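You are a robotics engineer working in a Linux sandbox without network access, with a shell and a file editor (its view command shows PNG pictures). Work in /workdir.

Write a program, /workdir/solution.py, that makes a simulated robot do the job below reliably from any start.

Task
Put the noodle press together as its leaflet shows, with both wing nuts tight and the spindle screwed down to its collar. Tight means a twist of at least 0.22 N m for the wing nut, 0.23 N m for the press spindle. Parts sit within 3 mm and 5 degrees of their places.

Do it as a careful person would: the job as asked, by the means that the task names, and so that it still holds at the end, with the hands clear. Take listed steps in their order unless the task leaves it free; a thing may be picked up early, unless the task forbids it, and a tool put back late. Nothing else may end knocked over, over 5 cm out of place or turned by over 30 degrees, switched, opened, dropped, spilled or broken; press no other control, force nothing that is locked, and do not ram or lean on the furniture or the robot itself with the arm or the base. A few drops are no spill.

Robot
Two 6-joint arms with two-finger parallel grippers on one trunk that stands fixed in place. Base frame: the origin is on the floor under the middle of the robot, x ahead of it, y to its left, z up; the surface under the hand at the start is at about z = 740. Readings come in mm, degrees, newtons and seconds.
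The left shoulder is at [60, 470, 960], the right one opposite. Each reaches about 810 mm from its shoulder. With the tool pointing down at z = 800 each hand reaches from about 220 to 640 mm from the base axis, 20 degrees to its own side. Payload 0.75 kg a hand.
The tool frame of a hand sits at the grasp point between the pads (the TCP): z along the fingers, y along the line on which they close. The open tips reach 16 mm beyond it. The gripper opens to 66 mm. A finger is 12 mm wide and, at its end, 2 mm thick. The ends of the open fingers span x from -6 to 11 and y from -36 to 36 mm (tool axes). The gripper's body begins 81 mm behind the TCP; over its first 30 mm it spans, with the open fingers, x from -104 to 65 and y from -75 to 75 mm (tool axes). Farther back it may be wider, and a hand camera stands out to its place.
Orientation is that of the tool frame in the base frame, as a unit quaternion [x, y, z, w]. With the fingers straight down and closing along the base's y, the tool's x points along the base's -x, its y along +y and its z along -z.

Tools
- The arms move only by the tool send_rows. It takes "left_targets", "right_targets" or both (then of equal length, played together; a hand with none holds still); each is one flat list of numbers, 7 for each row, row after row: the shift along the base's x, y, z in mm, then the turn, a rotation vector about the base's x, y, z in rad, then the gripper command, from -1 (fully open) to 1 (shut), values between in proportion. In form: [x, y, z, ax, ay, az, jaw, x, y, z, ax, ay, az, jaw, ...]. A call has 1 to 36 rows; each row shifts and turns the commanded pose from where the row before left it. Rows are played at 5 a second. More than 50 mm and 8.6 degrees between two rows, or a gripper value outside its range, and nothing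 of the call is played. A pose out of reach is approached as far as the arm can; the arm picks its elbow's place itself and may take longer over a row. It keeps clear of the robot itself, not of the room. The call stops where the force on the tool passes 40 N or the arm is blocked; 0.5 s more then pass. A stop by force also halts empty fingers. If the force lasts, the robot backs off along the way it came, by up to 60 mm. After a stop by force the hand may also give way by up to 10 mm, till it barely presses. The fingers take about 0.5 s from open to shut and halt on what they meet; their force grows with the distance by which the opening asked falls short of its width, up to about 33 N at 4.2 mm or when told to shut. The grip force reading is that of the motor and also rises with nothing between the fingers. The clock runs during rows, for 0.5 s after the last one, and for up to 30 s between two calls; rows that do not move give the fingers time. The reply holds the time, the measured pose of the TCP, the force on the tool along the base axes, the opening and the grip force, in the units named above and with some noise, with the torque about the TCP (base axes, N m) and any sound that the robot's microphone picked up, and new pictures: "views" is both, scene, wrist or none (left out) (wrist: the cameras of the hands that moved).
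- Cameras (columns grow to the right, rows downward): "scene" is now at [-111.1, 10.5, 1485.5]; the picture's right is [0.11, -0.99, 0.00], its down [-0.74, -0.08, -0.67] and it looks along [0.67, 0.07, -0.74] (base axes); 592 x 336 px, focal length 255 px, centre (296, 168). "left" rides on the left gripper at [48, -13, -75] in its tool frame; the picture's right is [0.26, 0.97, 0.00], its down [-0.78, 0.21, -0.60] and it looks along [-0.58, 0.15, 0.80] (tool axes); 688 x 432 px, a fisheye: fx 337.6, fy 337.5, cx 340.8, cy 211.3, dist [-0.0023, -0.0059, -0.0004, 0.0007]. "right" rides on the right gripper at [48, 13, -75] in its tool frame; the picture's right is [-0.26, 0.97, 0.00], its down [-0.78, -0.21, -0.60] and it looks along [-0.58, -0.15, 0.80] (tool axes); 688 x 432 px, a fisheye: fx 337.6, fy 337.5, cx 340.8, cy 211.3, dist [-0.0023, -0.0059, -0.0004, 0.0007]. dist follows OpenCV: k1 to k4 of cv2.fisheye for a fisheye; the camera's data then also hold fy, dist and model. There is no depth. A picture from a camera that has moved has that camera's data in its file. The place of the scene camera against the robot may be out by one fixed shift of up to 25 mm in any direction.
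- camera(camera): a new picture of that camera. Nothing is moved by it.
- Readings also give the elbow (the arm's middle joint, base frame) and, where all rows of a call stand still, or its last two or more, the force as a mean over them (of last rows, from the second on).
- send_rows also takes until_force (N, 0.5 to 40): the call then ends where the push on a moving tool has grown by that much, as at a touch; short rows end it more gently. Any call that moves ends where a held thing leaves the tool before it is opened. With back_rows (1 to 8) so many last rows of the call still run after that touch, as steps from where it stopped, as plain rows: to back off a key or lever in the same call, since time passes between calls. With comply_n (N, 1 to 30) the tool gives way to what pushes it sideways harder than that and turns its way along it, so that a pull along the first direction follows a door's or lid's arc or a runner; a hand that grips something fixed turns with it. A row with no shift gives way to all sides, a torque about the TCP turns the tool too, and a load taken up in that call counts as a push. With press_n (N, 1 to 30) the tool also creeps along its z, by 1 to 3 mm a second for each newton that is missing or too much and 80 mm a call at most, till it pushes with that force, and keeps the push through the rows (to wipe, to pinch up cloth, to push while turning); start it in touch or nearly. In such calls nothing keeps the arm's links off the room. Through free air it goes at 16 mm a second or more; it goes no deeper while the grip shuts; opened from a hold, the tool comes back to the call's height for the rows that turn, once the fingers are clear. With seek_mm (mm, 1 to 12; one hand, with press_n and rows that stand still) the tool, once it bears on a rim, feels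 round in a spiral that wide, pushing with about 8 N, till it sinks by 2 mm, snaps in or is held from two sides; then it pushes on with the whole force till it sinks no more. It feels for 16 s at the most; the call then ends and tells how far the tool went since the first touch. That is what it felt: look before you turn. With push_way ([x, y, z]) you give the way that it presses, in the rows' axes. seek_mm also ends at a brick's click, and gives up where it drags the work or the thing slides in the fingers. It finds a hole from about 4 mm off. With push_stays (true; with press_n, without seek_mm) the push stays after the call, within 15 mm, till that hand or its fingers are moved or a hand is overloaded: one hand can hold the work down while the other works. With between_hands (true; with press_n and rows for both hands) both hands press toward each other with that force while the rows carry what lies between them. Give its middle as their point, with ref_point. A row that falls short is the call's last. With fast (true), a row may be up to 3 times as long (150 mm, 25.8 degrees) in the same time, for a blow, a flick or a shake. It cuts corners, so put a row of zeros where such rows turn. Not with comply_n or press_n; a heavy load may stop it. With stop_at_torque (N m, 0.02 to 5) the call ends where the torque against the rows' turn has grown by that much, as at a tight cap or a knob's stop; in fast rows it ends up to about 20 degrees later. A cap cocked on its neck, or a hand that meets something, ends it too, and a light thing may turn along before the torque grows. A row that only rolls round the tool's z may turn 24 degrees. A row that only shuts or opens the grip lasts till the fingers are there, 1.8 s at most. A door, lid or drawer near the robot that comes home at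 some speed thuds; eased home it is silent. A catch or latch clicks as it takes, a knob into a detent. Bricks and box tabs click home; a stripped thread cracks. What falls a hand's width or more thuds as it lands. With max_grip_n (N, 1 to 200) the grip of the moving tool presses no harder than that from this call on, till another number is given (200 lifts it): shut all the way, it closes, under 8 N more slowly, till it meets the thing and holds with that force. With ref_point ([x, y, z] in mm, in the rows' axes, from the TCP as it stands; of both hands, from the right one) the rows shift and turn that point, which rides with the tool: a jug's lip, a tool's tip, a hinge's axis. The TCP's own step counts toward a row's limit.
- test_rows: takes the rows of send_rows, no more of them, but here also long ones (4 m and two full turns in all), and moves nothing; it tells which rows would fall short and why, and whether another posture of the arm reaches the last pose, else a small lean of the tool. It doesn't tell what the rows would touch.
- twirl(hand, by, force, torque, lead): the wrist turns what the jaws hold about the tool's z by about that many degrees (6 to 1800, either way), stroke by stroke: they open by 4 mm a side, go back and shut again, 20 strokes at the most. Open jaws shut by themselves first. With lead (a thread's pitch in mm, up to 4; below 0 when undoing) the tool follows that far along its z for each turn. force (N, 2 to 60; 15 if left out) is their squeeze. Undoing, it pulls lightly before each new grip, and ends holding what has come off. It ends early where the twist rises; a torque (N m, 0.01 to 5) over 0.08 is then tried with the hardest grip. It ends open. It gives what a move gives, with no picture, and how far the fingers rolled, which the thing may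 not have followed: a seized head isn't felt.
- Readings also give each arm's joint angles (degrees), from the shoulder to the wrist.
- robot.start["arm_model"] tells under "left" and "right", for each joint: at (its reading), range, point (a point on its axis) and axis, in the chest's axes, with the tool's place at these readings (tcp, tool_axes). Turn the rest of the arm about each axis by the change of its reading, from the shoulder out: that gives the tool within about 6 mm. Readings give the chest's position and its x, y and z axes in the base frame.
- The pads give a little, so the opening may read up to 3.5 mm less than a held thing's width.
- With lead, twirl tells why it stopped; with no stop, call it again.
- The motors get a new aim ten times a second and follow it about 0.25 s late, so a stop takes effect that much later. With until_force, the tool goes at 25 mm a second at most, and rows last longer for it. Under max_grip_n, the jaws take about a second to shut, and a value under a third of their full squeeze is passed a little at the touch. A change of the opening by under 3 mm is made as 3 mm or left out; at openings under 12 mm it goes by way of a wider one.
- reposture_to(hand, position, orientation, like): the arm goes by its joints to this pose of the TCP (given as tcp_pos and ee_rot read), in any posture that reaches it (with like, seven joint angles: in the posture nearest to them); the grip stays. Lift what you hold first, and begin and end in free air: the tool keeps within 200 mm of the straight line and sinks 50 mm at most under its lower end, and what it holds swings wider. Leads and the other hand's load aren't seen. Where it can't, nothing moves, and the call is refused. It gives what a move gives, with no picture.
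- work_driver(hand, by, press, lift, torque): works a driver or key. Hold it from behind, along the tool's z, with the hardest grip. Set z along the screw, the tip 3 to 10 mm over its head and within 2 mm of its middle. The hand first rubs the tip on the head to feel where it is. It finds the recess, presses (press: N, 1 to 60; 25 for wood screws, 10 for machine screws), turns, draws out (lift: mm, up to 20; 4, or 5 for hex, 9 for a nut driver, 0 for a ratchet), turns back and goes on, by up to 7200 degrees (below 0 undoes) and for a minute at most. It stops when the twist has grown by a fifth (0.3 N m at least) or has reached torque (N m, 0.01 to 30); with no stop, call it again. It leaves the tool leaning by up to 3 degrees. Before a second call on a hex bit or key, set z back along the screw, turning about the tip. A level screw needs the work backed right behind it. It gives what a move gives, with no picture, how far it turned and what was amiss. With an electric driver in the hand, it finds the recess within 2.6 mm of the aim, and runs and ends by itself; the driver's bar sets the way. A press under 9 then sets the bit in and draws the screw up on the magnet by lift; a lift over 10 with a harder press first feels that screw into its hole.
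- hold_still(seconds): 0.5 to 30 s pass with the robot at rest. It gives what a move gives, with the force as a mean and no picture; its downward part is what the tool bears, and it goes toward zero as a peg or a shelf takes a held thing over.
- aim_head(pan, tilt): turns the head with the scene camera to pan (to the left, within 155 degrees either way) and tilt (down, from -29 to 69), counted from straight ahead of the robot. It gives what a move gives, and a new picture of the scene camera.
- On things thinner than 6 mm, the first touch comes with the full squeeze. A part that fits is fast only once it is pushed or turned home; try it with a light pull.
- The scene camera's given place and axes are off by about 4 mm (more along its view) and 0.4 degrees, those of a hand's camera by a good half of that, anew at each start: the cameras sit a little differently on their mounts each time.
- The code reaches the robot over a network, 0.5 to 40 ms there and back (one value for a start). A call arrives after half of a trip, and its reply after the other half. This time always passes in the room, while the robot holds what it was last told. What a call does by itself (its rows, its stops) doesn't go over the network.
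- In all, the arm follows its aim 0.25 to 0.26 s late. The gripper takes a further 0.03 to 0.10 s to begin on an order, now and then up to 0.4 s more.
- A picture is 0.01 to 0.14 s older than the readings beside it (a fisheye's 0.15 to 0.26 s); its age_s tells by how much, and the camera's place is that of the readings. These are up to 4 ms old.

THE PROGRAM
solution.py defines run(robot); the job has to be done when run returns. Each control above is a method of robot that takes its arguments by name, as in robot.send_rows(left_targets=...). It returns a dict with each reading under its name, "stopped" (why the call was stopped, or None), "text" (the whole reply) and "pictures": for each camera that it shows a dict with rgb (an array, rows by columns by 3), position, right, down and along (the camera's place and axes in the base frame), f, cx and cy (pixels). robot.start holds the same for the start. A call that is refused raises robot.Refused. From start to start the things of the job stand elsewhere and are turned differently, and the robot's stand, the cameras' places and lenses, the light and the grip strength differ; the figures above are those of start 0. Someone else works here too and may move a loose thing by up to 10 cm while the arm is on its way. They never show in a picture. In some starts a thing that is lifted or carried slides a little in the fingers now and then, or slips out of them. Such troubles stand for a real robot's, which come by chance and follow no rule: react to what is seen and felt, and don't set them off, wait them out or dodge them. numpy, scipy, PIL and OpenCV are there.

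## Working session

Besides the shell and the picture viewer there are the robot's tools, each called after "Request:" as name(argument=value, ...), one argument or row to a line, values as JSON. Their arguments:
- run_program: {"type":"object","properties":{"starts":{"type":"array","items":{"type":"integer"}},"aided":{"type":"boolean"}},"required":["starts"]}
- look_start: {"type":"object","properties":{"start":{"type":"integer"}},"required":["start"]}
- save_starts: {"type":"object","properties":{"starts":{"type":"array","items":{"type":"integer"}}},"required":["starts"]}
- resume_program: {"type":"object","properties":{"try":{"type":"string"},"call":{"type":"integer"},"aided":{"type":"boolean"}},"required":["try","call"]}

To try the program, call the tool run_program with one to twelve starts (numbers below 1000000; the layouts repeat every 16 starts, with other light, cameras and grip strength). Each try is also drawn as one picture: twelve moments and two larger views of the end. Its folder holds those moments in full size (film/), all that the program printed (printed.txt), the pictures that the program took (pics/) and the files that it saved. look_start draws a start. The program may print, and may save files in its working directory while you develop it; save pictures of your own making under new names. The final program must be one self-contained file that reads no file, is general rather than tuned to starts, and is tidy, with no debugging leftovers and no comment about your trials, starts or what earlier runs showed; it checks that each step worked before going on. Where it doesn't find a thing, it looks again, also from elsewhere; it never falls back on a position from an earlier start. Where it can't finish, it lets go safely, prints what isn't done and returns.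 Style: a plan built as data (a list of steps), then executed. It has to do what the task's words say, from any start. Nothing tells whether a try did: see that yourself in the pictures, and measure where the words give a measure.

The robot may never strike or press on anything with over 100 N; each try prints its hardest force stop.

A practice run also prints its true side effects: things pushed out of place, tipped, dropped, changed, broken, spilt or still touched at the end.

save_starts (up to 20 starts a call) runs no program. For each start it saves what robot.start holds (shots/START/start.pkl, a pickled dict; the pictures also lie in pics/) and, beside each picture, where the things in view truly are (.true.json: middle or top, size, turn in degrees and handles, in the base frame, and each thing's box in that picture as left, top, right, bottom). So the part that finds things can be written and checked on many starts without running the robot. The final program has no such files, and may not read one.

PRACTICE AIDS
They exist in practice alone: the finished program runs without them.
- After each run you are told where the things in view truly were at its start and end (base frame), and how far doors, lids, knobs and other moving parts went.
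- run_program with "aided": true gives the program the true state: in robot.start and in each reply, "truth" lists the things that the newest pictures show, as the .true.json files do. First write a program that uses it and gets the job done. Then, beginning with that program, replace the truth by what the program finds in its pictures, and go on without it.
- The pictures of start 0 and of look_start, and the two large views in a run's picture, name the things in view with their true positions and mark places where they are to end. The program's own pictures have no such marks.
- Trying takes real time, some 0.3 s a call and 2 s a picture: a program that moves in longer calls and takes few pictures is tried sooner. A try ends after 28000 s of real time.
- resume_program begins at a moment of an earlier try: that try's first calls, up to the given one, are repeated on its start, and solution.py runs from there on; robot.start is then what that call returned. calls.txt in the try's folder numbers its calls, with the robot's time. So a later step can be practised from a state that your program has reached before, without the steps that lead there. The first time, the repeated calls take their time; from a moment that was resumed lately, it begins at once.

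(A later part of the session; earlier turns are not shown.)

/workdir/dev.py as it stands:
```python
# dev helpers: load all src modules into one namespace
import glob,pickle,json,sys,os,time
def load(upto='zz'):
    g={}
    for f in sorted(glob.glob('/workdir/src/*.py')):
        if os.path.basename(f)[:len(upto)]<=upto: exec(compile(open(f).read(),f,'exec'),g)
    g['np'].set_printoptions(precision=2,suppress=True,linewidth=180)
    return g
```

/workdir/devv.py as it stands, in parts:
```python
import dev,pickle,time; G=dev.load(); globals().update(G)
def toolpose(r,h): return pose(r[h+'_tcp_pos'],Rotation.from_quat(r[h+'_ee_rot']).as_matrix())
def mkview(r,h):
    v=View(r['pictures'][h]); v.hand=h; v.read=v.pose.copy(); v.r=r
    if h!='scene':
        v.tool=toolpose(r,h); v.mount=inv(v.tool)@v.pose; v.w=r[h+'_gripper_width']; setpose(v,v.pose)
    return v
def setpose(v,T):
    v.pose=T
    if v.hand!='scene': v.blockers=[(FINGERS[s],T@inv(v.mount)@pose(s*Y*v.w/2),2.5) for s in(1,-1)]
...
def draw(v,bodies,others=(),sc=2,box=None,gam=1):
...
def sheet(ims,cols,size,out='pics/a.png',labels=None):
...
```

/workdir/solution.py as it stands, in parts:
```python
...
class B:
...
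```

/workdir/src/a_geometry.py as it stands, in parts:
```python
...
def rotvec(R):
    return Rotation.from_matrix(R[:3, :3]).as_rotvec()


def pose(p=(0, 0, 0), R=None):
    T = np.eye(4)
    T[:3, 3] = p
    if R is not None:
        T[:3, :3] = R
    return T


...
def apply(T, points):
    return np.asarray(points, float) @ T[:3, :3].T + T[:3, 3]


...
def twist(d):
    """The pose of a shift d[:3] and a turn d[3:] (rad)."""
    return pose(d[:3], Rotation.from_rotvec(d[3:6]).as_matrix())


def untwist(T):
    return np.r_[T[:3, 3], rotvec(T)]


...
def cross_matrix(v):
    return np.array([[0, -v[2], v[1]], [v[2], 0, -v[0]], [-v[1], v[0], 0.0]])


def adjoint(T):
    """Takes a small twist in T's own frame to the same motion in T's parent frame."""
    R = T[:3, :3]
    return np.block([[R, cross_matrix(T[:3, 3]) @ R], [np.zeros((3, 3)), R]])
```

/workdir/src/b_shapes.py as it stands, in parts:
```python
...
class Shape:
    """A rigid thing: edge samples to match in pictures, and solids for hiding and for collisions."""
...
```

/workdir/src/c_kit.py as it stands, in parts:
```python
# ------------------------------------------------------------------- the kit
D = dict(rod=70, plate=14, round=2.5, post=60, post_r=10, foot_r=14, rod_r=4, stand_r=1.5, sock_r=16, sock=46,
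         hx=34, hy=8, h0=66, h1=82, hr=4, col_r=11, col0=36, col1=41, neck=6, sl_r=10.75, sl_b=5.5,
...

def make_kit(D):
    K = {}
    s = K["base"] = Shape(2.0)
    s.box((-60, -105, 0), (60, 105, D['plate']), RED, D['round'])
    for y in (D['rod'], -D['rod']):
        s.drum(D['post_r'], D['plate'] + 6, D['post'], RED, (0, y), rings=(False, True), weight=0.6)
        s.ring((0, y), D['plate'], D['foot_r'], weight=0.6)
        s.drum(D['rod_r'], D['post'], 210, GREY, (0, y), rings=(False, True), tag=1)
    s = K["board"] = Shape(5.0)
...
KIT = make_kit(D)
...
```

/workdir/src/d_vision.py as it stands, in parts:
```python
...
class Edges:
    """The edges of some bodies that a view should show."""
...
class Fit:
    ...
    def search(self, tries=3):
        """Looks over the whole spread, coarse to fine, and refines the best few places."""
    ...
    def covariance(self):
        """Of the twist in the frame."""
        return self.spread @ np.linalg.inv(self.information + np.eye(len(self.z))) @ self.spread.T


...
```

```bash
cd /workdir; cat > t3.py <<'E'
from devv import *
from scipy.optimize import least_squares
L=pickle.load(open('runs/003_start8/log.pkl','rb'))+pickle.load(open('runs/004_start8/log.pkl','rb'))
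D,P,V=pickle.load(open('t2.pkl','rb'))
def frames(h,q):
    s=1 if h=='right' else -1
    T=pose((60,-470*s,960)); out=[]
    for off,ax,a in zip([(0,0,0),(0,0,0),(59.5,0,300),(0,0,200),(0,0,100),(0,0,0)],[s*Z,Y,Y,s*Z,Y,s*Z],q):
        T=T@pose(off,rot(ax,a)); out.append((T[:3,3],T[:3,:3]@ax,T))
    return out,T@pose((0,0,199.8))
for h in ('right','left'):
    data=[]
    for i,hh,T in V:
        if hh!=h: continue
        v=mkview(L[i],h); q=np.array(L[i][h+'_joint angles'])[[0,1,3,4,5,6]]
        F,Tt=frames(h,q)
        true=T@inv(v.mount); d=np.r_[true[:3,3]-v.tool[:3,3],rotvec(true[:3,:3]@v.tool[:3,:3].T)]
        J=np.array([np.r_[np.cross(a,Tt[:3,3]-p),a] for p,a,_ in F]).T
        ms=[(0.8,F[1][2],(20,0,200)),(0.65,F[2][2],(0,0,150)),(0.4,F[3][2],(0,0,70)),(1.0,F[5][2],(0,0,90))]; first=[1,2,3,5]
        tau=np.array([sum(m*9.81*np.cross(apply(TT,c)-F[j][0],-Z)@F[j][1]/1000 for (m,TT,c),f in zip(ms,first) if f>=j) for j in range(6)])
        data.append((i,q,d,J,tau,v.tool))
    W=np.r_[1,1,1,[300]*3]
    for model in ('off','off+mount','off+mount+grav','off+mount+grav+base','links'):
        A=[];b=[]
        for i,q,d,J,tau,Tt in data:
            R=Tt[:3,:3]; cols=[J*np.radians(1)]
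            if 'mount' in model or model=='links': cols.append(np.kron(np.eye(2),R)*np.r_[1,1,1,[np.radians(1)]*3])
            if 'grav' in model or model=='links': cols.append((J*tau*np.radians(1))[:,1:5])
            if 'base' in model or model=='links': cols.append((np.block([[np.eye(3),-cross_matrix(Tt[:3,3]-[60,470*(1 if h=='left' else -1),960])],[0*R,np.eye(3)]])*np.r_[1,1,1,[np.radians(1)]*3])[:,:5])
            if model=='links':
                F,_=frames(h,q); cols.append(np.array([np.r_[F[k][2][:3,2],0,0,0] for k in(1,2)]).T)
            A.append(W[:,None]*np.hstack(cols)); b.append(W*d)
        A=np.vstack(A);b=np.hstack(b); x=np.linalg.solve(A.T@A+0.1*np.eye(A.shape[1]),A.T@b); r=(b-A@x).reshape(-1,6)/W
        print(h,model,'rms mm',r[:,:3].std(0),'deg',np.degrees(r[:,3:].std(0)),'\n    ',x)
    if h=='right':
      for (i,q,d,J,tau,Tt),rr in zip(data,r): print(i,q.astype(int),'dq',np.degrees(np.linalg.solve(J,d)).round(1),'tau',tau.round(1),'res',rr[:3].round(1),np.degrees(rr[3:]).round(1))
E
python3 t3.py
```

```text
right off rms mm [1.08 1.61 1.26] deg [0.26 0.28 0.31] 
     [ 0.51  1.1  -1.4  -2.01  1.93 -0.54]
right off+mount rms mm [1.07 1.21 1.08] deg [0.19 0.25 0.22] 
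     [ 0.37  1.06 -1.26 -1.81  1.91  0.13 -1.1   1.06 -0.25  0.37 -0.16 -0.9 ]
right off+mount+grav rms mm [1.12 1.19 0.98] deg [0.2  0.24 0.23] 
     [ 0.38  1.21 -1.48 -1.81  1.91  0.03 -1.06  1.03 -0.16  0.36 -0.15 -0.78 -0.02  0.05  0.11  0.21]
right off+mount+grav+base rms mm [0.38 0.52 0.79] deg [0.17 0.16 0.22] 
     [ 0.5  -0.23 -0.4  -1.76  1.73 -0.13 -0.27  0.93 -0.17  0.29 -0.24 -0.55  0.01 -0.   -0.16  0.14  4.5   1.72  0.63 -0.45  0.5 ]
right links rms mm [0.38 0.51 0.8 ] deg [0.17 0.16 0.22] 
     [ 0.5  -0.31 -0.36 -1.76  1.72 -0.13 -0.25  0.94  0.09  0.29 -0.24 -0.55  0.01  0.01 -0.14  0.14  4.41  1.65  0.34 -0.45  0.5   0.65  0.36]
1 [ 47  14  73 -14  78  48] dq [ 0.6  1.8 -2.5 -2.2  2.7 -0.7] tau [0.  8.4 5.2 0.2 0.2 0. ] res [-0.4  0.9  0.4] [-0.1  0.  -0. ]
10 [23  2 86  0 91 23] dq [ 0.8  1.3 -1.3 -2.2  1.5 -0.5] tau [ 0.   6.6  5.  -0.   0.  -0. ] res [ 0.1 -0.4 -1.4] [ 0.2 -0.1  0.1]
11 [ 18   9 109   0  59  18] dq [ 1.1  1.2 -1.7 -2.6  2.1  0.3] tau [ 0.   7.   4.3 -0.   0.  -0. ] res [-0.2  0.7  0.1] [-0.1 -0.   0.1]
12 [ 26  15 120   0  44  26] dq [ 0.6  0.9 -1.5 -2.2  2.2 -0.4] tau [ 0.   6.8  3.5 -0.  -0.  -0. ] res [-0.1 -0.5  0.5] [0.2 0.  0.2]
13 [ 35  -4 131 -17  39  47] dq [ 0.8  1.3 -1.3 -3.   1.8  0.3] tau [0.  4.9 4.2 0.1 0.2 0. ] res [-0.  -0.  -0.8] [-0.1 -0.2  0.1]
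19 [ 20   2  97  50  69 -83] dq [ 0.8  1.  -1.4 -2.   1.4 -0.1] tau [ 0.   6.7  5.1 -0.6  0.  -0. ] res [0.4 0.4 0.6] [-0.1  0.  -0. ]
20 [ 74  -8 108 -34  39  47] dq [-0.5  1.  -1.7 -0.3  1.9 -2.2] tau [ 0.   5.7  5.5  0.3  0.5 -0. ] res [1.1 0.1 2. ] [ 0.   0.4 -0.1]
26 [40 18 68  1 93 -4] dq [ 0.5  1.5 -2.3 -2.   2.4 -0.8] tau [ 0.   8.7  4.9 -0.  -0.  -0. ] res [ 0.2 -0.   1.1] [-0.   0.1  0.1]
27 [ 43   0 101   1  68  -2] dq [ 0.5  1.2 -1.5 -2.1  2.  -0.7] tau [ 0.   6.4  5.  -0.   0.1  0. ] res [ 0.3 -0.2  0.3] [-0.1  0.1  0.1]
28 [55  9 92 -7 71 47] dq [ 0.4  1.4 -1.8 -2.1  2.3 -0.7] tau [0.  7.5 5.  0.1 0.1 0. ] res [-0.1  0.2 -0.1] [-0.1 -0.1 -0. ]
29 [ 61  15 102 -22  53  73] dq [ 0.4  1.4 -1.8 -2.1  2.4 -0.6] tau [ 0.   7.9  4.5  0.2  0.1 -0. ] res [-0.6  0.4 -0.3] [-0.1 -0.2 -0.1]
30 [ 45   2 128  -3  24   8] dq [ 0.4  1.  -1.4 -2.3  2.1 -0.4] tau [0.  5.8 4.1 0.  0.4 0. ] res [ 0.4 -0.5  0.2] [-0.2  0.   0.1]
31 [ 22   5 115  29  50 -74] dq [ 0.5  0.9 -0.9 -1.7  1.3 -0.8] tau [ 0.   6.5  4.5 -0.3  0.1 -0. ] res [-0.1 -0.8 -0.9] [ 0.1 -0.1  0.1]
32 [ 18  15  85  21  79 -85] dq [ 0.3  1.  -1.1 -1.5  1.6 -0.8] tau [ 0.   8.2  4.9 -0.3 -0.   0. ] res [ 0.1 -1.3 -0.9] [ 0.2  0.1 -0. ]
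33 [  48  -13  115   -7   41 -174] dq [-0.3  1.1 -1.2 -0.5  2.  -2. ] tau [ 0.   5.   5.4  0.1  0.5 -0. ] res [-0.7 -0.1  0.3] [ 0.2 -0.  -0.2]
34 [ 71  -1 115 -51  47 -79] dq [-0.5  0.7 -0.7 -1.1  0.7 -1.9] tau [ 0.   6.1  4.9  0.5  0.1 -0. ] res [-0.   0.2 -0.7] [-0.1 -0.1  0.1]
35 [26  5 85  0 92 25] dq [ 0.8  1.4 -1.5 -2.4  1.8 -0.5] tau [ 0.   7.   4.9 -0.  -0.1  0. ] res [-0.1 -0.5 -1.3] [-0.  -0.1  0.2]
36 [ 16   7 111   0  64  16] dq [ 1.1  1.2 -1.6 -2.6  2.   0.3] tau [ 0.   6.6  4.3 -0.  -0.  -0. ] res [-0.1  0.4 -0.5] [-0.2  0.   0.1]
37 [  5   6 118   4  48 -27] dq [ 1.3  0.7 -1.2 -3.   1.9  1.2] tau [ 0.   6.3  4.2 -0.   0.1 -0. ] res [-0.5 -0.1  0.8] [-0.3  0.1 -0.3]
38 [ -11   19  105   21   58 -103] dq [ 0.9  0.4 -1.  -2.   1.7  0. ] tau [ 0.   7.8  4.1 -0.2 -0.1 -0. ] res [-0.2  0.3  1. ] [0. 0. 0.]
39 [ 10   1 144  -2   4   0] dq [  1.3   0.9  -1.1 -15.2   1.7  14.3] tau [ 0.   4.7  3.2  0.   0.4 -0. ] res [-0.1  0.1 -0.2] [ 0.5  0.  -0.9]
40 [ 26  17 118  -1  44  27] dq [ 0.7  1.  -1.5 -2.6  1.9 -0.1] tau [ 0.   7.   3.5  0.  -0.   0. ] res [ 0.4 -0.4 -0.2] [ 0.1 -0.2  0.2]
41 [ 22  17 116   0  45 -28] dq [ 0.7  0.9 -1.6 -2.2  2.4 -0.2] tau [ 0.   7.2  3.5 -0.   0.  -0. ] res [ 0.3 -0.1  0.9] [-0.1  0.3  0.1]
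42 [ 27  18 111  -2  51  78] dq [ 0.7  1.3 -1.9 -2.5  2.3 -0.2] tau [ 0.   7.5  3.8  0.  -0.   0. ] res [ 0.4  0.5 -0.2] [ 0.1 -0.3  0.1]
43 [ 12   0 103   0  77  12] dq [ 1.4  1.3 -1.6 -2.5  1.9  0.2] tau [ 0.   6.1  4.8  0.  -0.   0. ] res [ 0.2  0.9 -0.5] [-0.1  0.1  0.1]
left off rms mm [1.02 1.56 2.09] deg [0.26 0.37 0.26] 
     [ 1.31 -0.18  1.03 -2.28 -2.78  0.01]
left off+mount rms mm [0.9  1.32 1.87] deg [0.25 0.3  0.24] 
     [ 1.39 -0.06  0.95 -2.25 -3.05 -0.15  1.11  1.74 -0.61 -0.29  0.2  -0.23]
left off+mount+grav rms mm [0.82 1.39 1.64] deg [0.26 0.32 0.24] 
     [ 1.39 -0.55  0.59 -2.25 -3.06 -0.16  1.04  1.66 -0.2  -0.31  0.22 -0.24  0.04  0.09  0.    0.02]
left off+mount+grav+base rms mm [0.6  0.74 1.11] deg [0.19 0.25 0.15] 
     [ 0.7   1.78 -0.82 -1.78 -2.94 -0.16 -0.43  1.94 -0.74 -0.1   0.14  0.44 -0.06  0.16 -0.16 -0.48 -7.6   0.3   3.27  0.18 -0.55]
left links rms mm [0.58 0.7  1.1 ] deg [0.19 0.25 0.15] 
     [ 0.69  1.7  -0.75 -1.78 -2.95 -0.16 -0.48  1.96 -0.85 -0.1   0.14  0.44 -0.06  0.16 -0.14 -0.51 -7.47 -0.03  3.71  0.16 -0.55 -0.62  0.04]
```

```bash
cd /workdir
cat > src/e_arm.py <<'E'


# ---------------------------------------------------------------- kinematics
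HANDS = ("left", "right")
UPPER_ARM, FOREARM, TOOL = np.array([59.5, 0, 300.0]), 300.0, 199.8
JOINT_LOW = np.radians([-175, -104, 2, -175, -105, -175])
JOINT_HIGH = np.radians([175, 70, 178, 175, 126, 175])


def shoulder(hand):
    return np.array([60, 470 if hand == "left" else -470, 960.0])


def turns(axis, angles):
    """Rotation matrices about a base axis (1 for y, 2 for z)."""
    i, j = (axis + 1) % 3, (axis + 2) % 3
    R = np.zeros(np.shape(angles) + (3, 3))
    R[..., axis, axis] = 1
    R[..., i, i] = R[..., j, j] = np.cos(angles)
    R[..., j, i] = np.sin(angles)
    R[..., i, j] = -R[..., j, i]
    return R


def links(hand, q):
    """Poses of the forearm (at the elbow) and of the tool, for joints q (... x 6, rad, base frame's sense)."""
    q = np.asarray(q)
    upper = turns(2, q[..., 0]) @ turns(1, q[..., 1])
    fore = upper @ turns(1, q[..., 2]) @ turns(2, q[..., 3])
    forearm, tool = np.zeros((2,) + q.shape[:-1] + (4, 4))
    forearm[..., :3, :3], forearm[..., :3, 3] = fore, shoulder(hand) + upper @ UPPER_ARM
    tool[..., :3, :3] = fore @ turns(1, q[..., 4]) @ turns(2, q[..., 5])
    tool[..., :3, 3] = forearm[..., :3, 3] + FOREARM * fore[..., 2] + TOOL * tool[..., :3, 2]
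    forearm[..., 3, 3] = tool[..., 3, 3] = 1
    return forearm, tool


def forward(hand, q):
    return links(hand, q)[1]


def inverse(hand, T, flipped=False):
    """Joints for tool poses T, with the wrist bent either way. Out of reach, the elbow comes out straight."""
    w = T[..., :3, 3] - TOOL * T[..., :3, 2] - shoulder(hand)
    out, up = np.hypot(w[..., 0], w[..., 1]), w[..., 2]
    length, crank = np.linalg.norm(UPPER_ARM), np.arctan2(UPPER_ARM[0], UPPER_ARM[2])
    bend = np.arccos(np.clip((out ** 2 + up ** 2 - length ** 2 - FOREARM ** 2) / (2 * length * FOREARM), -1, 1))
    q0 = np.arctan2(w[..., 1], w[..., 0])
    q1 = np.arctan2(out, up) - np.arctan2(FOREARM * np.sin(bend), length + FOREARM * np.cos(bend)) - crank
    q2 = bend + crank
    R = np.swapaxes(turns(2, q0) @ turns(1, q1 + q2), -1, -2) @ T[..., :3, :3]
    s = np.where(flipped, -1, 1)
    return np.stack([q0, q1, q2, np.arctan2(s * R[..., 1, 2], s * R[..., 0, 2]), s * np.arccos(np.clip(R[..., 2, 2], -1, 1)),
                     np.arctan2(s * R[..., 2, 1], -s * R[..., 2, 0])], -1)


def difference(A, B):
    """The shift and turn, in base axes, from pose B to pose A."""
    return np.r_[A[:3, 3] - B[:3, 3], rotvec(A[:3, :3] @ B[:3, :3].T)]


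def jacobian(hand, q):
    moved = forward(hand, q + 1e-4 * np.eye(6))
    here = forward(hand, q)
    return np.array([difference(T, here) for T in moved]).T / 1e-4


def read_joints(hand, reply):
    """The joint readings, made finer by the reading of the tool's pose."""
    q = np.radians(np.array(reply[hand + "_joint angles"])[[0, 1, 3, 4, 5, 6]])
    q *= [1, 1, 1, 1, 1, 1] if hand == "right" else [-1, 1, 1, -1, 1, -1]
    read = pose(reply[hand + "_tcp_pos"], Rotation.from_quat(reply[hand + "_ee_rot"]).as_matrix())
    weight = np.r_[[1 / 0.1] * 3, [1 / 0.0007] * 3]
    J = weight[:, None] * jacobian(hand, q)
    return q + np.linalg.solve(J.T @ J + np.eye(6) / 0.0005 ** 2, J.T @ (weight * difference(read, forward(hand, q))))
E
cat > exp/e3.py <<'E'
import pickle
def run(robot):
    h='left'; last=robot.start; qc=read_joints(h,last); log=[]
    def path(qs,tag):
        nonlocal qc,last
        rows=[]
        for q in qs:
            rows+=[*difference(forward(h,q),forward(h,qc)),-1]; qc=q
        last=robot.send_rows(left_targets=[float(x) for x in rows])
        log.append((tag,qc.copy(),read_joints(h,last),np.r_[last[h+'_contact_force'],last[h+'_wrist_torque']],last['left_tcp_pos'],last['left_joint angles'],last['left_ee_rot']))
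    def ori(yaw,pitch): return rot(Z,yaw)@rot(Y,180-pitch)
    rng=np.random.default_rng(0)
    for k,(p,o) in enumerate([([380,250,930],(-30,30)),([407,-30,1020],(-70,45))]):
        q0=inverse(h,pose(p,ori(*o)))
        path(np.linspace(qc,q0,16)[1:],'move')
        a=np.radians([0.1,0.1,0.15,0.3,0.3,0.3])
        for d in [1]*10+[-1]*20+[1]*20+[-1]*10: path([qc+d*a],'loop%d'%k)
        for i in range(8):
            qt=q0+rng.normal(size=6)*np.radians(0.7)
            path([qt],'step%d'%k)
            A=np.radians([0.6,0.8,0.8,1.5,1.5,1.5])
            n=1+i%2
            path([qt+A*m*(-1)**j for j,m in enumerate([1.4,1.2,1,0.85,0.7,0.55,0.4,0.25,0.1,0]) for _ in range(n)],'dither%d_%d'%(k,n))
    pickle.dump(log,open('log.pkl','wb'))
E
cat src/a_* src/e_* exp/e3.py > solution.py
```

```text
(no output)
```

Request:
run_program(
  starts=[8],
)

```text
start 8: the program crashed; ended at 50 s after 63 calls; force stops 0; side effects: none; picture: runs/005_start8/film.png
truly, at the start (base frame, mm): cradle plate middle [292.0, 140.0, 759.0], turned -90.0 degrees; noodle die middle [537.0, 38.0, 764.0], turned -10.0 degrees; press barrel middle [484.0, 134.0, 789.0], turned 24.0 degrees; piston middle [477.0, 240.0, 781.0], turned -105.0 degrees; spacer sleeve middle [477.0, -307.0, 807.0], turned -90.0 degrees; spacer sleeve middle [477.0, -357.0, 807.0], turned -90.0 degrees; cross bar middle [382.0, 140.0, 760.0], turned -90.0 degrees; wing nut middle [412.0, -310.0, 761.0], turned -55.0 degrees; wing nut middle [504.0, -188.0, 761.0], turned -52.0 degrees; press spindle middle [477.0, -415.0, 803.0], turned 0.0 degrees; press base middle [407.0, -110.0, 857.0], turned -90.0 degrees; noodle press board middle [407.0, -110.0, 746.0], turned -90.0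 degrees; drying stand middle [477.0, -365.0, 775.0], turned -90.0 degrees; noodle press leaflet middle [707.0, -94.0, 873.0], turned -90.0 degrees; staff t-shirt middle [574.0, 422.0, 784.0], its own corners (two of the hem, then the upper outer ends) [[480.0, 414.0, 744.0], [584.0, 441.0, 742.0], [493.0, 293.0, 752.0], [504.0, 482.0, 741.0]], the middle of its top edge [685.0, 390.0, 745.0], 12% lying open
truly, at the end (base frame, mm): cradle plate middle [292.0, 140.0, 759.0], turned -90.0 degrees; noodle die middle [537.0, 38.0, 764.0], turned -10.0 degrees; press barrel middle [484.0, 134.0, 789.0], turned 24.0 degrees; piston middle [477.0, 240.0, 781.0], turned -105.0 degrees; spacer sleeve middle [477.0, -307.0, 807.0], turned -90.0 degrees; spacer sleeve middle [477.0, -357.0, 807.0], turned -90.0 degrees; cross bar middle [382.0, 140.0, 760.0], turned -90.0 degrees; wing nut middle [412.0, -310.0, 761.0], turned -55.0 degrees; wing nut middle [504.0, -188.0, 761.0], turned -52.0 degrees; press spindle middle [477.0, -415.0, 803.0], turned 0.0 degrees; press base middle [407.0, -110.0, 857.0], turned -90.0 degrees; noodle press board middle [407.0, -110.0, 746.0], turned -90.0 degrees; staff t-shirt middle [574.0, 422.0, 784.0], its own corners (two of the hem, then the upper outer ends) [[480.0, 414.0, 744.0], [584.0, 441.0, 742.0], [493.0, 293.0, 752.0], [504.0, 482.0, 741.0]], the middle of its top edge [685.0, 390.0, 745.0], 12% lying open; drying stand middle [477.0, -365.0, 775.0], turned -90.0 degrees; noodle press leaflet middle [707.0, -94.0, 873.0], turned -90.0 degrees
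Traceback (most recent call last):
  File "solution.py", line 183, in run
    path([qt+A*m*(-1)**j for j,m in enumerate([1.4,1.2,1,0.85,0.7,0.55,0.4,0.25,0.1,0]) for _ in range(n)],'dither%d_%d'%(k,n))
    ~~~~^^^^^^^^^^^^^^^^^^^^^^^^^^^^^^^^^^^^^^^^^^^^^^^^^^^^^^^^^^^^^^^^^^^^^^^^^^^^^^^^^^^^^^^^^^^^^^^^^^^^^^^^^^^^^^^^^^^^^^^
  File "solution.py", line 169, in path
    last=robot.send_rows(left_targets=[float(x) for x in rows])
Refused: row 2 steps farther than a row can; nothing moved
```

```bash
cd /workdir; sed -i 's/A=np.radians(\[0.6,0.8,0.8,1.5,1.5,1.5\])/A=np.radians([0.6,0.8,-0.8,1.2,1.2,-1.2])/' exp/e3.py; cat src/a_* src/e_* exp/e3.py > solution.py
```

```text
(no output)
```

Request:
run_program(
  starts=[8],
  aided=true,
)

```text
start 8: the program ran to its end; ended at 167 s after 154 calls; force stops 0; side effects: none; picture: runs/006_start8/film.png
truly, at the start (base frame, mm): cradle plate middle [292.0, 140.0, 759.0], turned -90.0 degrees; noodle die middle [537.0, 38.0, 764.0], turned -10.0 degrees; press barrel middle [484.0, 134.0, 789.0], turned 24.0 degrees; piston middle [477.0, 240.0, 781.0], turned -105.0 degrees; spacer sleeve middle [477.0, -307.0, 807.0], turned -90.0 degrees; spacer sleeve middle [477.0, -357.0, 807.0], turned -90.0 degrees; cross bar middle [382.0, 140.0, 760.0], turned -90.0 degrees; wing nut middle [412.0, -310.0, 761.0], turned -55.0 degrees; wing nut middle [504.0, -188.0, 761.0], turned -52.0 degrees; press spindle middle [477.0, -415.0, 803.0], turned 0.0 degrees; press base middle [407.0, -110.0, 857.0], turned -90.0 degrees; noodle press board middle [407.0, -110.0, 746.0], turned -90.0 degrees; drying stand middle [477.0, -365.0, 775.0], turned -90.0 degrees; noodle press leaflet middle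 [707.0, -94.0, 873.0], turned -90.0 degrees; staff t-shirt middle [574.0, 422.0, 784.0], its own corners (two of the hem, then the upper outer ends) [[480.0, 414.0, 744.0], [584.0, 441.0, 742.0], [493.0, 293.0, 752.0], [504.0, 482.0, 741.0]], the middle of its top edge [685.0, 390.0, 745.0], 12% lying open
truly, at the end (base frame, mm): cradle plate middle [292.0, 140.0, 759.0], turned -90.0 degrees; noodle die middle [537.0, 38.0, 764.0], turned -10.0 degrees; press barrel middle [484.0, 134.0, 789.0], turned 24.0 degrees; piston middle [477.0, 240.0, 781.0], turned -105.0 degrees; spacer sleeve middle [477.0, -307.0, 807.0], turned -90.0 degrees; spacer sleeve middle [477.0, -357.0, 807.0], turned -90.0 degrees; cross bar middle [382.0, 140.0, 760.0], turned -90.0 degrees; wing nut middle [412.0, -310.0, 761.0], turned -55.0 degrees; wing nut middle [504.0, -188.0, 761.0], turned -52.0 degrees; press spindle middle [477.0, -415.0, 803.0], turned 0.0 degrees; press base middle [407.0, -110.0, 857.0], turned -90.0 degrees; noodle press board middle [407.0, -110.0, 746.0], turned -90.0 degrees; drying stand middle [477.0, -365.0, 775.0], turned -90.0 degrees; noodle press leaflet middle [707.0, -94.0, 873.0], turned -90.0 degrees
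```

```bash
cd /workdir; cat > t4.py <<'E'
from devv import *
L=pickle.load(open(sorted(glob.glob('runs/*'))[-1]+'/log.pkl','rb')) if (glob:=__import__('glob')) else 0
for k in '01':
    R=[r for r in L if r[0]=='loop'+k]
    lead=np.degrees([r[1]-r[2] for r in R]); q=np.degrees([r[2]-R[0][2] for r in R]); tau=np.array([jacobian('left',r[2]).T@np.r_[r[3][:3]/1000,r[3][3:]] for r in R])
    print('pose',k,np.degrees(R[0][2]))
    for j in range(6):
        print(' j',j,'lead',' '.join('%.2f'%x for x in lead[::2,j])); 
        p=np.polyfit(lead[:,j],tau[:,j],1); print('      tau=%.2f*lead+%.2f  res %.2f'%(*p,np.std(tau[:,j]-np.polyval(p,lead[:,j]))))
    for t in ('step'+k,'dither%s_1'%k,'dither%s_2'%k):
        R=[r for r in L if r[0]==t]; lead=np.degrees([r[1]-r[2] for r in R]); e=np.array([difference(forward('left',r[2]),forward('left',r[1]))[:3] for r in R])
        print(t,'lead mean',lead.mean(0),'sd',lead.std(0),'pos mean',e.mean(0),'sd',e.std(0))
E
python3 t4.py
```

```text
pose 0 [-35.64  -4.71 126.89   4.1   28.69  -7.9 ]
 j 0 lead -0.33 -0.49 -0.41 -0.56 -0.42 -0.41 -0.59 -0.79 -0.84 -0.87 -0.94 -0.79 -0.91 -0.91 -0.70 -0.67 -0.43 -0.46 -0.48 -0.56 -0.36 -0.26 -0.19 -0.33 -0.36 -0.36 -0.57 -0.78 -0.90 -0.86
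      tau=-0.72*lead+-0.43  res 0.23
 j 1 lead 0.27 0.47 0.62 0.84 1.04 1.04 0.85 0.64 0.44 0.25 0.07 0.06 0.03 -0.13 0.12 0.17 0.38 0.56 0.76 0.96 1.14 1.13 1.07 1.09 1.13 1.07 0.86 0.65 0.44 0.26
      tau=-1.70*lead+1.24  res 0.40
 j 2 lead 0.20 0.30 0.18 0.41 0.27 -0.09 -0.22 -0.27 -0.40 -0.28 -0.28 -0.42 -0.26 -0.27 -0.58 -0.36 -0.09 0.23 0.17 0.29 0.25 0.30 0.29 0.30 0.30 0.10 -0.17 -0.41 -0.57 -0.55
      tau=-2.64*lead+-0.00  res 0.54
 j 3 lead 2.68 2.68 2.80 3.10 2.99 2.58 2.50 2.61 2.67 2.79 2.80 2.10 2.60 2.58 2.29 2.79 2.21 3.01 2.32 3.09 2.33 2.01 2.38 2.10 2.71 2.31 3.01 2.51 2.69 2.42
      tau=-0.18*lead+0.45  res 0.11
 j 4 lead -0.50 -0.40 -0.29 -0.57 -0.43 -0.61 -0.99 -0.79 -0.60 -0.78 -0.99 -0.73 -0.56 -0.91 -0.41 -0.57 -0.28 -0.79 -0.71 -0.58 -0.46 -0.80 -0.40 -0.61 -0.78 -0.59 -0.96 -0.60 -0.71 -0.46
      tau=-1.32*lead+-0.81  res 0.34
 j 5 lead -2.79 -2.58 -2.77 -2.99 -2.96 -2.99 -3.18 -3.26 -3.20 -3.20 -3.59 -2.77 -3.48 -3.28 -2.99 -2.99 -2.29 -2.88 -2.76 -3.30 -2.67 -2.17 -2.29 -2.29 -2.88 -2.68 -3.27 -3.16 -2.99 -2.86
      tau=-0.06*lead+-0.16  res 0.07
step0 lead mean [-0.5   0.51 -0.    2.71 -0.67 -2.98] sd [0.23 0.44 0.4  0.44 0.29 0.34] pos mean [-2.11  0.53  1.96] sd [1.73 2.12 4.29]
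dither0_1 lead mean [-0.64  0.44  0.01  2.93 -0.55 -3.15] sd [0.13 0.05 0.1  0.23 0.1  0.12] pos mean [-1.5   0.81  1.75] sd [0.62 0.95 0.74]
dither0_2 lead mean [-0.45  0.59  0.02  2.73 -0.84 -2.91] sd [0.04 0.12 0.08 0.11 0.18 0.19] pos mean [-2.67  0.39  2.36] sd [0.49 0.79 0.74]
pose 1 [-50.24  24.45  75.1  -23.04  40.91  32.17]
 j 0 lead -0.54 -0.36 -0.18 -0.23 -0.25 -0.35 -0.57 -0.77 -0.80 -0.96 -0.92 -0.81 -0.91 -0.85 -0.81 -0.48 -0.30 -0.24 -0.16 -0.26 -0.26 -0.25 -0.25 -0.28 -0.15 -0.35 -0.56 -0.74 -0.90 -0.83
      tau=-0.51*lead+-0.24  res 0.39
 j 1 lead -0.16 -0.37 -0.34 -0.32 -0.37 -0.49 -0.69 -0.89 -1.09 -1.29 -1.49 -1.70 -1.88 -2.03 -1.97 -1.81 -1.61 -1.43 -1.20 -1.01 -0.85 -0.65 -0.44 -0.27 -0.38 -0.54 -0.71 -0.92 -1.12 -1.29
      tau=-1.61*lead+-1.34  res 0.55
 j 2 lead 0.06 0.37 0.67 0.79 0.98 0.77 0.49 0.17 0.12 0.47 0.60 0.48 0.46 0.33 0.25 0.34 0.66 0.96 0.76 0.47 0.73 0.77 0.76 0.64 0.87 0.80 0.48 0.34 0.27 -0.04
      tau=-2.53*lead+1.51  res 0.76
 j 3 lead 1.94 2.24 1.74 1.72 2.10 1.43 1.74 1.85 2.01 2.00 1.89 2.21 2.10 2.63 2.34 2.40 2.00 2.20 1.73 2.29 1.91 1.84 1.94 1.82 1.85 1.94 1.61 1.93 2.32 1.92
      tau=-0.20*lead+0.42  res 0.20
 j 4 lead -1.19 -1.18 -1.16 -1.06 -1.17 -1.50 -1.27 -1.49 -1.20 -1.68 -1.75 -1.57 -1.69 -1.49 -1.38 -1.08 -0.67 -1.05 -0.90 -0.86 -1.09 -1.15 -1.18 -1.01 -1.18 -1.43 -1.28 -1.30 -1.37 -1.37
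      tau=-1.49*lead+-1.78  res 0.33
 j 5 lead -1.25 -1.75 -1.18 -1.10 -1.49 -1.27 -1.96 -2.07 -1.66 -2.18 -2.08 -1.99 -1.99 -2.06 -2.06 -1.87 -1.27 -1.47 -1.29 -1.47 -1.26 -1.25 -1.56 -1.27 -0.84 -1.66 -1.49 -1.77 -1.98 -1.86
      tau=-0.14*lead+-0.24  res 0.06
step1 lead mean [-0.56 -1.15  0.48  2.15 -1.27 -1.85] sd [0.2  0.73 0.45 0.13 0.16 0.3 ] pos mean [ 0.23  0.05 -9.36] sd [1.96 1.92 5.26]
dither1_1 lead mean [-0.56 -1.45  0.6   2.07 -1.23 -1.74] sd [0.09 0.28 0.08 0.27 0.2  0.27] pos mean [  0.81  -0.45 -11.63] sd [1.27 0.92 2.55]
dither1_2 lead mean [-0.58 -1.12  0.52  2.13 -1.24 -1.83] sd [0.08 0.04 0.03 0.23 0.13 0.07] pos mean [ 0.57  0.13 -8.65] sd [0.86 0.63 0.41]
```

```bash
cd /workdir
python3 - <<'E'
import re
s=open('/workdir/src/c_kit.py').read()
a=s.index('D = dict('); b=s.index('def make_kit')
s=s[:a]+'''D = dict(rod=70, plate=18.4, round=3.3, post=64, post_r=10.8, foot_r=15.8, rod_r=3.8, stand_r=2, sock_r=17.8, sock=46,
         hx=34, hy=8, h0=64.5, h1=82, hr=5, col_r=8.7, col0=36, col1=43, neck=5.8, sl_r=10.7, sl_b=5.1,
         cr_hole=4.6, cr_big=24.3, bar_hole=4.5, bar_mid=6, die_r=29, die_b=26.4, die_step=8, die_foot=24, die_floor=8.5,
         ba_r=24.4, ba_b=21.4, pi_r=20.5, pi_seat=7, hub_r=9, hub=12, nut_b=5.1, wing=2, w0=2.6, w1=9.5, w2=21.8, w3=12, w4=15,
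         sl1=58, sl2=8, sp=-50, board_r=4)


'''+s[b:]
s+='''

def palm_shape():
    """The gripper's body in the tool frame: rail, motor, the tall block on its back, and the camera."""
    shape = Shape(4.0)
    for low, high in (((-22, -68, -112), (22, 68, -81)), ((-30, -32, -215), (28, 32, -112)),
                      ((-60, -15, -135), (-22, 15, -100)), ((-104, -23, -135), (-55, 23, -81)),
                      ((22, -26, -100), (64, 26, -70))):
        shape.box(low, high, BLACK)
    return shape


PALM = palm_shape()
'''
open('/workdir/src/c_kit.py','w').write(s)
E
cat > src/f_belief.py <<'E'


# --------------------------------------------------------------- calibration
class Belief:
    """A Kalman filter over all that the readings get wrong, in a frame that is tied to the press.

    For each arm: joint offsets, where its shoulder is, how its camera sits, the play at the tool,
    and how the held part sits in the fingers. And the place of the scene camera.
    """
    PLAY = np.r_[[0.8] * 3, np.radians([0.25] * 3)]

    def __init__(self, press_doubt):
        names = [(hand, what) for hand in HANDS for what in ("joints", "shoulder", "mount", "play", "grip")]
        self.at = {name: slice(6 * k, 6 * k + 6) for k, name in enumerate(names + [("scene", "mount")])}
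        self.x = np.zeros(6 * len(self.at))
        sizes = {"joints": np.radians([2.0] * 6), "shoulder": np.r_[[8] * 3, np.radians([0.4] * 3)],
                 "mount": np.r_[[1.5] * 3, np.radians([0.25] * 3)], "play": self.PLAY, "grip": np.full(6, 1e-3)}
        sizes = [sizes[what] for _, what in names] + [np.r_[[12] * 3, np.radians([0.4] * 3)]]
        self.P = np.diag(np.concatenate(sizes) ** 2)
        shared = np.zeros((len(self.x), 6))
        for hand in HANDS:
            shared[self.at[hand, "shoulder"]] = adjoint(pose(-shoulder(hand)))
        self.P += shared @ press_doubt @ shared.T
        self.grips = {hand: np.eye(4) for hand in HANDS}

    def part(self, owner, what, x=None):
        return (self.x if x is None else x)[self.at[owner, what]]

    def stand(self, hand, x=None):
        """The motion from an arm's own base frame to the world."""
        return pose(shoulder(hand)) @ twist(self.part(hand, "shoulder", x)) @ pose(-shoulder(hand))

    def links(self, hand, q, x=None):
        forearm, tool = links(hand, q + self.part(hand, "joints", x))
        stand = self.stand(hand, x)
        return stand @ forearm, stand @ tool @ twist(self.part(hand, "play", x))

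    def tool(self, hand, q, x=None):
        return self.links(hand, q, x)[1]

    def joints(self, hand, T, flipped):
        """The joint readings at which the tool is truly at T."""
        own = inv(self.stand(hand)) @ T @ inv(twist(self.part(hand, "play")))
        return inverse(hand, own, flipped) - self.part(hand, "joints")

    def grip(self, hand, x=None):
        """The held part's pose in the tool frame."""
        return twist(self.part(hand, "grip", x)) @ self.grips[hand]

    def take(self, hand, grip, spread):
        at = self.at[hand, "grip"]
        self.grips[hand], self.x[at] = grip, 0
        self.P[at, :] = self.P[:, at] = 0
        self.loosen(hand, "grip", spread)

    def loosen(self, owner, what, spread):
        at = self.at[owner, what]
        self.P[at, at] += spread @ spread.T + 1e-12 * np.eye(6)

    def moved(self, hand, radians):
        """The play changes as the arm moves."""
        at, kept = self.at[hand, "play"], np.exp(-0.02 - radians / 0.4)
        self.x[at] *= kept
        self.P[at, :] *= kept
        self.P[:, at] *= kept
        self.loosen(hand, "play", np.diag(self.PLAY * np.sqrt(1 - kept ** 2)))

    def slopes(self, function):
        """How the pose function(x) twists, in its own frame, with each number of the state."""
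        back = inv(function(self.x))
        return np.array([untwist(back @ function(self.x + step)) for step in 1e-5 * np.eye(len(self.x))]).T / 1e-5

    def doubt(self, function):
        H = self.slopes(function)
        return H @ self.P @ H.T

    def observe(self, function, measure):
        """Takes in a measurement of the pose function(x). measure(spread) gives a Fit in that pose's frame, or None."""
        H = self.slopes(function)
        prior = H @ self.P @ H.T + np.diag(np.r_[[0.12] * 3, np.radians([0.04] * 3)] ** 2)
        fit = measure(np.linalg.cholesky(prior))
        if fit is not None:
            gain = self.P @ H.T @ np.linalg.inv(prior)
            self.x = self.x + gain @ fit.spread @ fit.z
            self.P = self.P - gain @ (prior - fit.covariance()) @ gain.T
            self.P = (self.P + self.P.T) / 2
        return fit
E
cat > t5.py <<'E'
from devv import *
L=pickle.load(open('runs/003_start8/log.pkl','rb'))+pickle.load(open('runs/004_start8/log.pkl','rb'))
_,P,_=pickle.load(open('t2.pkl','rb')); bodies=[(KIT[k.strip("'")],T) for k,T in P.items()]
B=Belief(np.eye(6)*1e-9); keep={}
for i,r in enumerate(L):
    for h in r['pictures']:
        v=mkview(r,h); q=read_joints(h,r); B.moved(h,1)
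        own=inv(forward(h,q))@v.read
        cam=lambda x:B.tool(h,q,x)@own@twist(B.part(h,'mount',x))
        setpose(v,cam(B.x)); F=pose(P['base'][:3,3]); before=v.pose
        if len(Edges(v,bodies))>150:
            f=B.observe(lambda x:inv(cam(x))@F,lambda S:Fit([v],bodies,F,S).search())
            setpose(v,cam(B.x)); d=untwist(inv(before)@v.pose)
            print(i,h[0],'share %.2f z %.1f'%(f.share,np.linalg.norm(f.z)),d[:3].round(1),np.degrees(d[3:]).round(2))
        keep[i]=(v,h,q,own,r)
for h in HANDS: print(h,np.degrees(B.part(h,'joints')),B.part(h,'shoulder'),B.part(h,'mount'))
ims=[]
for i in (19,20,21,24,25):
    v,h,q,own,r=keep[i]; o='left' if h=='right' else 'right'
    B.x[B.at[h,'play']]=0;B.x[B.at[o,'play']]=0
    setpose(v,B.tool(h,q)@own@twist(B.part(h,'mount'))); T=B.tool(o,read_joints(o,r))
    e=Edges(v,[(PALM,T)]); c=e.uv.mean(0); box=np.r_[np.maximum(c-85,0),c+85]
    ims.append(draw(v,[(PALM,T)],sc=3,box=box,gam=0.5))
sheet(ims,3,(510,510))
E
python3 t5.py
```

```text
0 l share 0.73 z 1.5 [-5.6 -1.4  1.3] [-2.69 -0.17  1.62]
1 r share 0.41 z 1.6 [2.4 0.3 3.4] [-0.92 -1.19 -2.77]
10 r share 0.45 z 1.4 [ 0.  -0.7  1. ] [-0.34  0.29 -0.19]
11 r share 0.53 z 0.8 [ 0.5  0.3 -0.3] [-0.11 -0.14 -0.12]
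12 r share 0.64 z 0.8 [-0.8  0.2 -0.6] [0.   0.11 0.05]
13 r share 0.55 z 0.7 [-0.2 -0.2  0.4] [-0.13 -0.08 -0.09]
14 l share 0.63 z 2.3 [ 5.3 -3.4  1.7] [-0.11 -0.41 -0.32]
15 l share 0.68 z 1.4 [ 1.3  1.  -0.6] [ 0.16 -0.2  -0.02]
16 l share 0.76 z 1.9 [-0.3 -1.9  0.3] [-0.24 -0.16 -0.31]
17 l share 0.72 z 0.7 [-0.7 -0.4 -0.3] [-0.08  0.07 -0.06]
18 l share 0.69 z 1.4 [-0.4  0.2 -0.4] [-0.24 -0.17 -0.21]
19 r share 0.63 z 0.9 [ 0.6  0.3 -0.1] [-0.35 -0.01 -0.04]
20 r share 0.51 z 0.9 [-0.7  0.1 -0.8] [ 0.04 -0.09  0.2 ]
21 r share 0.63 z 0.4 [ 0.1  0.1 -0.1] [-0.11 -0.03 -0.03]
22 r share 0.64 z 0.3 [ 0.   0.1 -0.1] [-0.06  0.01 -0.01]
23 r share 0.63 z 0.3 [ 0.1  0.1 -0.2] [-0.04 -0.01 -0.03]
24 l share 0.58 z 1.4 [1.8 0.7 2.1] [0.1  0.27 0.29]
25 l share 0.48 z 0.7 [-0.7  0.4  0.2] [-0.09 -0.01  0.04]
26 r share 0.53 z 1.2 [-0.7  0.4 -0.9] [0.09 0.12 0.03]
27 r share 0.50 z 0.6 [-0.   0.3 -0.4] [ 0.1   0.03 -0.01]
28 r share 0.60 z 0.9 [ 0.7 -0.1 -0.1] [ 0.   -0.09  0.11]
29 r share 0.53 z 1.3 [ 1.1 -0.7 -0.3] [-0.06 -0.11  0.02]
30 r share 0.51 z 0.6 [-0.3 -0.  -0.1] [ 0.07  0.06 -0.1 ]
31 r share 0.50 z 1.0 [-0.1 -0.8 -0.4] [-0.04  0.02 -0.02]
32 r share 0.56 z 1.6 [-0.1 -1.3 -1. ] [-0.1   0.02  0.12]
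33 r share 0.64 z 1.5 [ 0.1  1.  -0. ] [-0.04 -0.25  0.18]
34 r share 0.55 z 0.6 [-0.  -0.   0.5] [-0.04 -0.01  0.02]
35 r share 0.46 z 0.9 [ 0.1 -0.3  0.5] [-0.09 -0.09 -0.15]
36 r share 0.50 z 0.7 [ 0.3 -0.3  0.3] [-0.05 -0.1  -0.09]
37 r share 0.50 z 1.9 [ 0.   0.3 -0.8] [ 0.1  -0.4  -0.03]
38 r share 0.52 z 0.8 [ 0.1  0.5 -0.5] [ 0.02 -0.04 -0.09]
39 r share 0.47 z 2.8 [-0.2  0.1  0.4] [ 0.02 -0.28  0.63]
40 r share 0.62 z 1.1 [-0.3  0.4 -0.3] [ 0.01  0.19 -0.12]
41 r share 0.51 z 0.6 [-0.1  0.4  0. ] [ 0.1   0.01 -0.06]
42 r share 0.55 z 1.6 [ 0.4 -0.4  0.1] [-0.04  0.29  0.09]
43 r share 0.43 z 1.0 [ 0.3 -0.3  0.3] [-0.02 -0.07 -0.18]
44 l share 0.54 z 3.5 [ 0.5  0.9 -1.5] [-0.7   0.12 -0.12]
45 l share 0.57 z 1.5 [ 0.2 -0.7  0.6] [ 0.2  -0.06 -0.04]
46 l share 0.67 z 1.8 [ 1.2 -1.2  0.2] [ 0.03 -0.25  0.15]
47 l share 0.66 z 1.8 [ 0.6 -1.6  0.1] [-0.13 -0.17  0.04]
48 l share 0.55 z 1.3 [-0.2  0.   0.7] [ 0.19 -0.1   0.13]
49 l share 0.55 z 1.4 [-0.2 -0.4  1.1] [ 0.05  0.07 -0.  ]
50 l share 0.62 z 1.8 [0.3 0.3 0.4] [ 0.17  0.23 -0.34]
51 l share 0.62 z 0.7 [0.1 0.  0.3] [ 0.12  0.01 -0.07]
52 l share 0.63 z 1.0 [0.3 0.1 0.2] [ 0.1   0.17 -0.06]
53 l share 0.63 z 1.0 [-0.1 -0.2  0.2] [ 0.14  0.13 -0.13]
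left [-0.66  0.33  0.49  1.83 -2.95  0.53] [-6.47 -1.14  1.64  0.01 -0.01 -0.  ] [1.44 0.26 0.89 0.   0.   0.  ]
right [ 0.54  0.05 -0.25 -1.71  1.65 -0.64] [ 5.16  1.5   0.79 -0.01  0.    0.  ] [ 1.22 -0.41 -0.17 -0.   -0.   -0.  ]Traceback (most recent call last):
  File "/workdir/t5.py", line 23, in <module>
    ims.append(draw(v,[(PALM,T)],sc=3,box=box,gam=0.5))
               ~~~~^^^^^^^^^^^^^^^^^^^^^^^^^^^^^^^^^^^
  File "/workdir/devv.py", line 33, in draw
    if box=='auto' and len(e):
       ^^^^^^^^^^^
ValueError: The truth value of an array with more than one element is ambiguous. Use a.any() or a.all()
```

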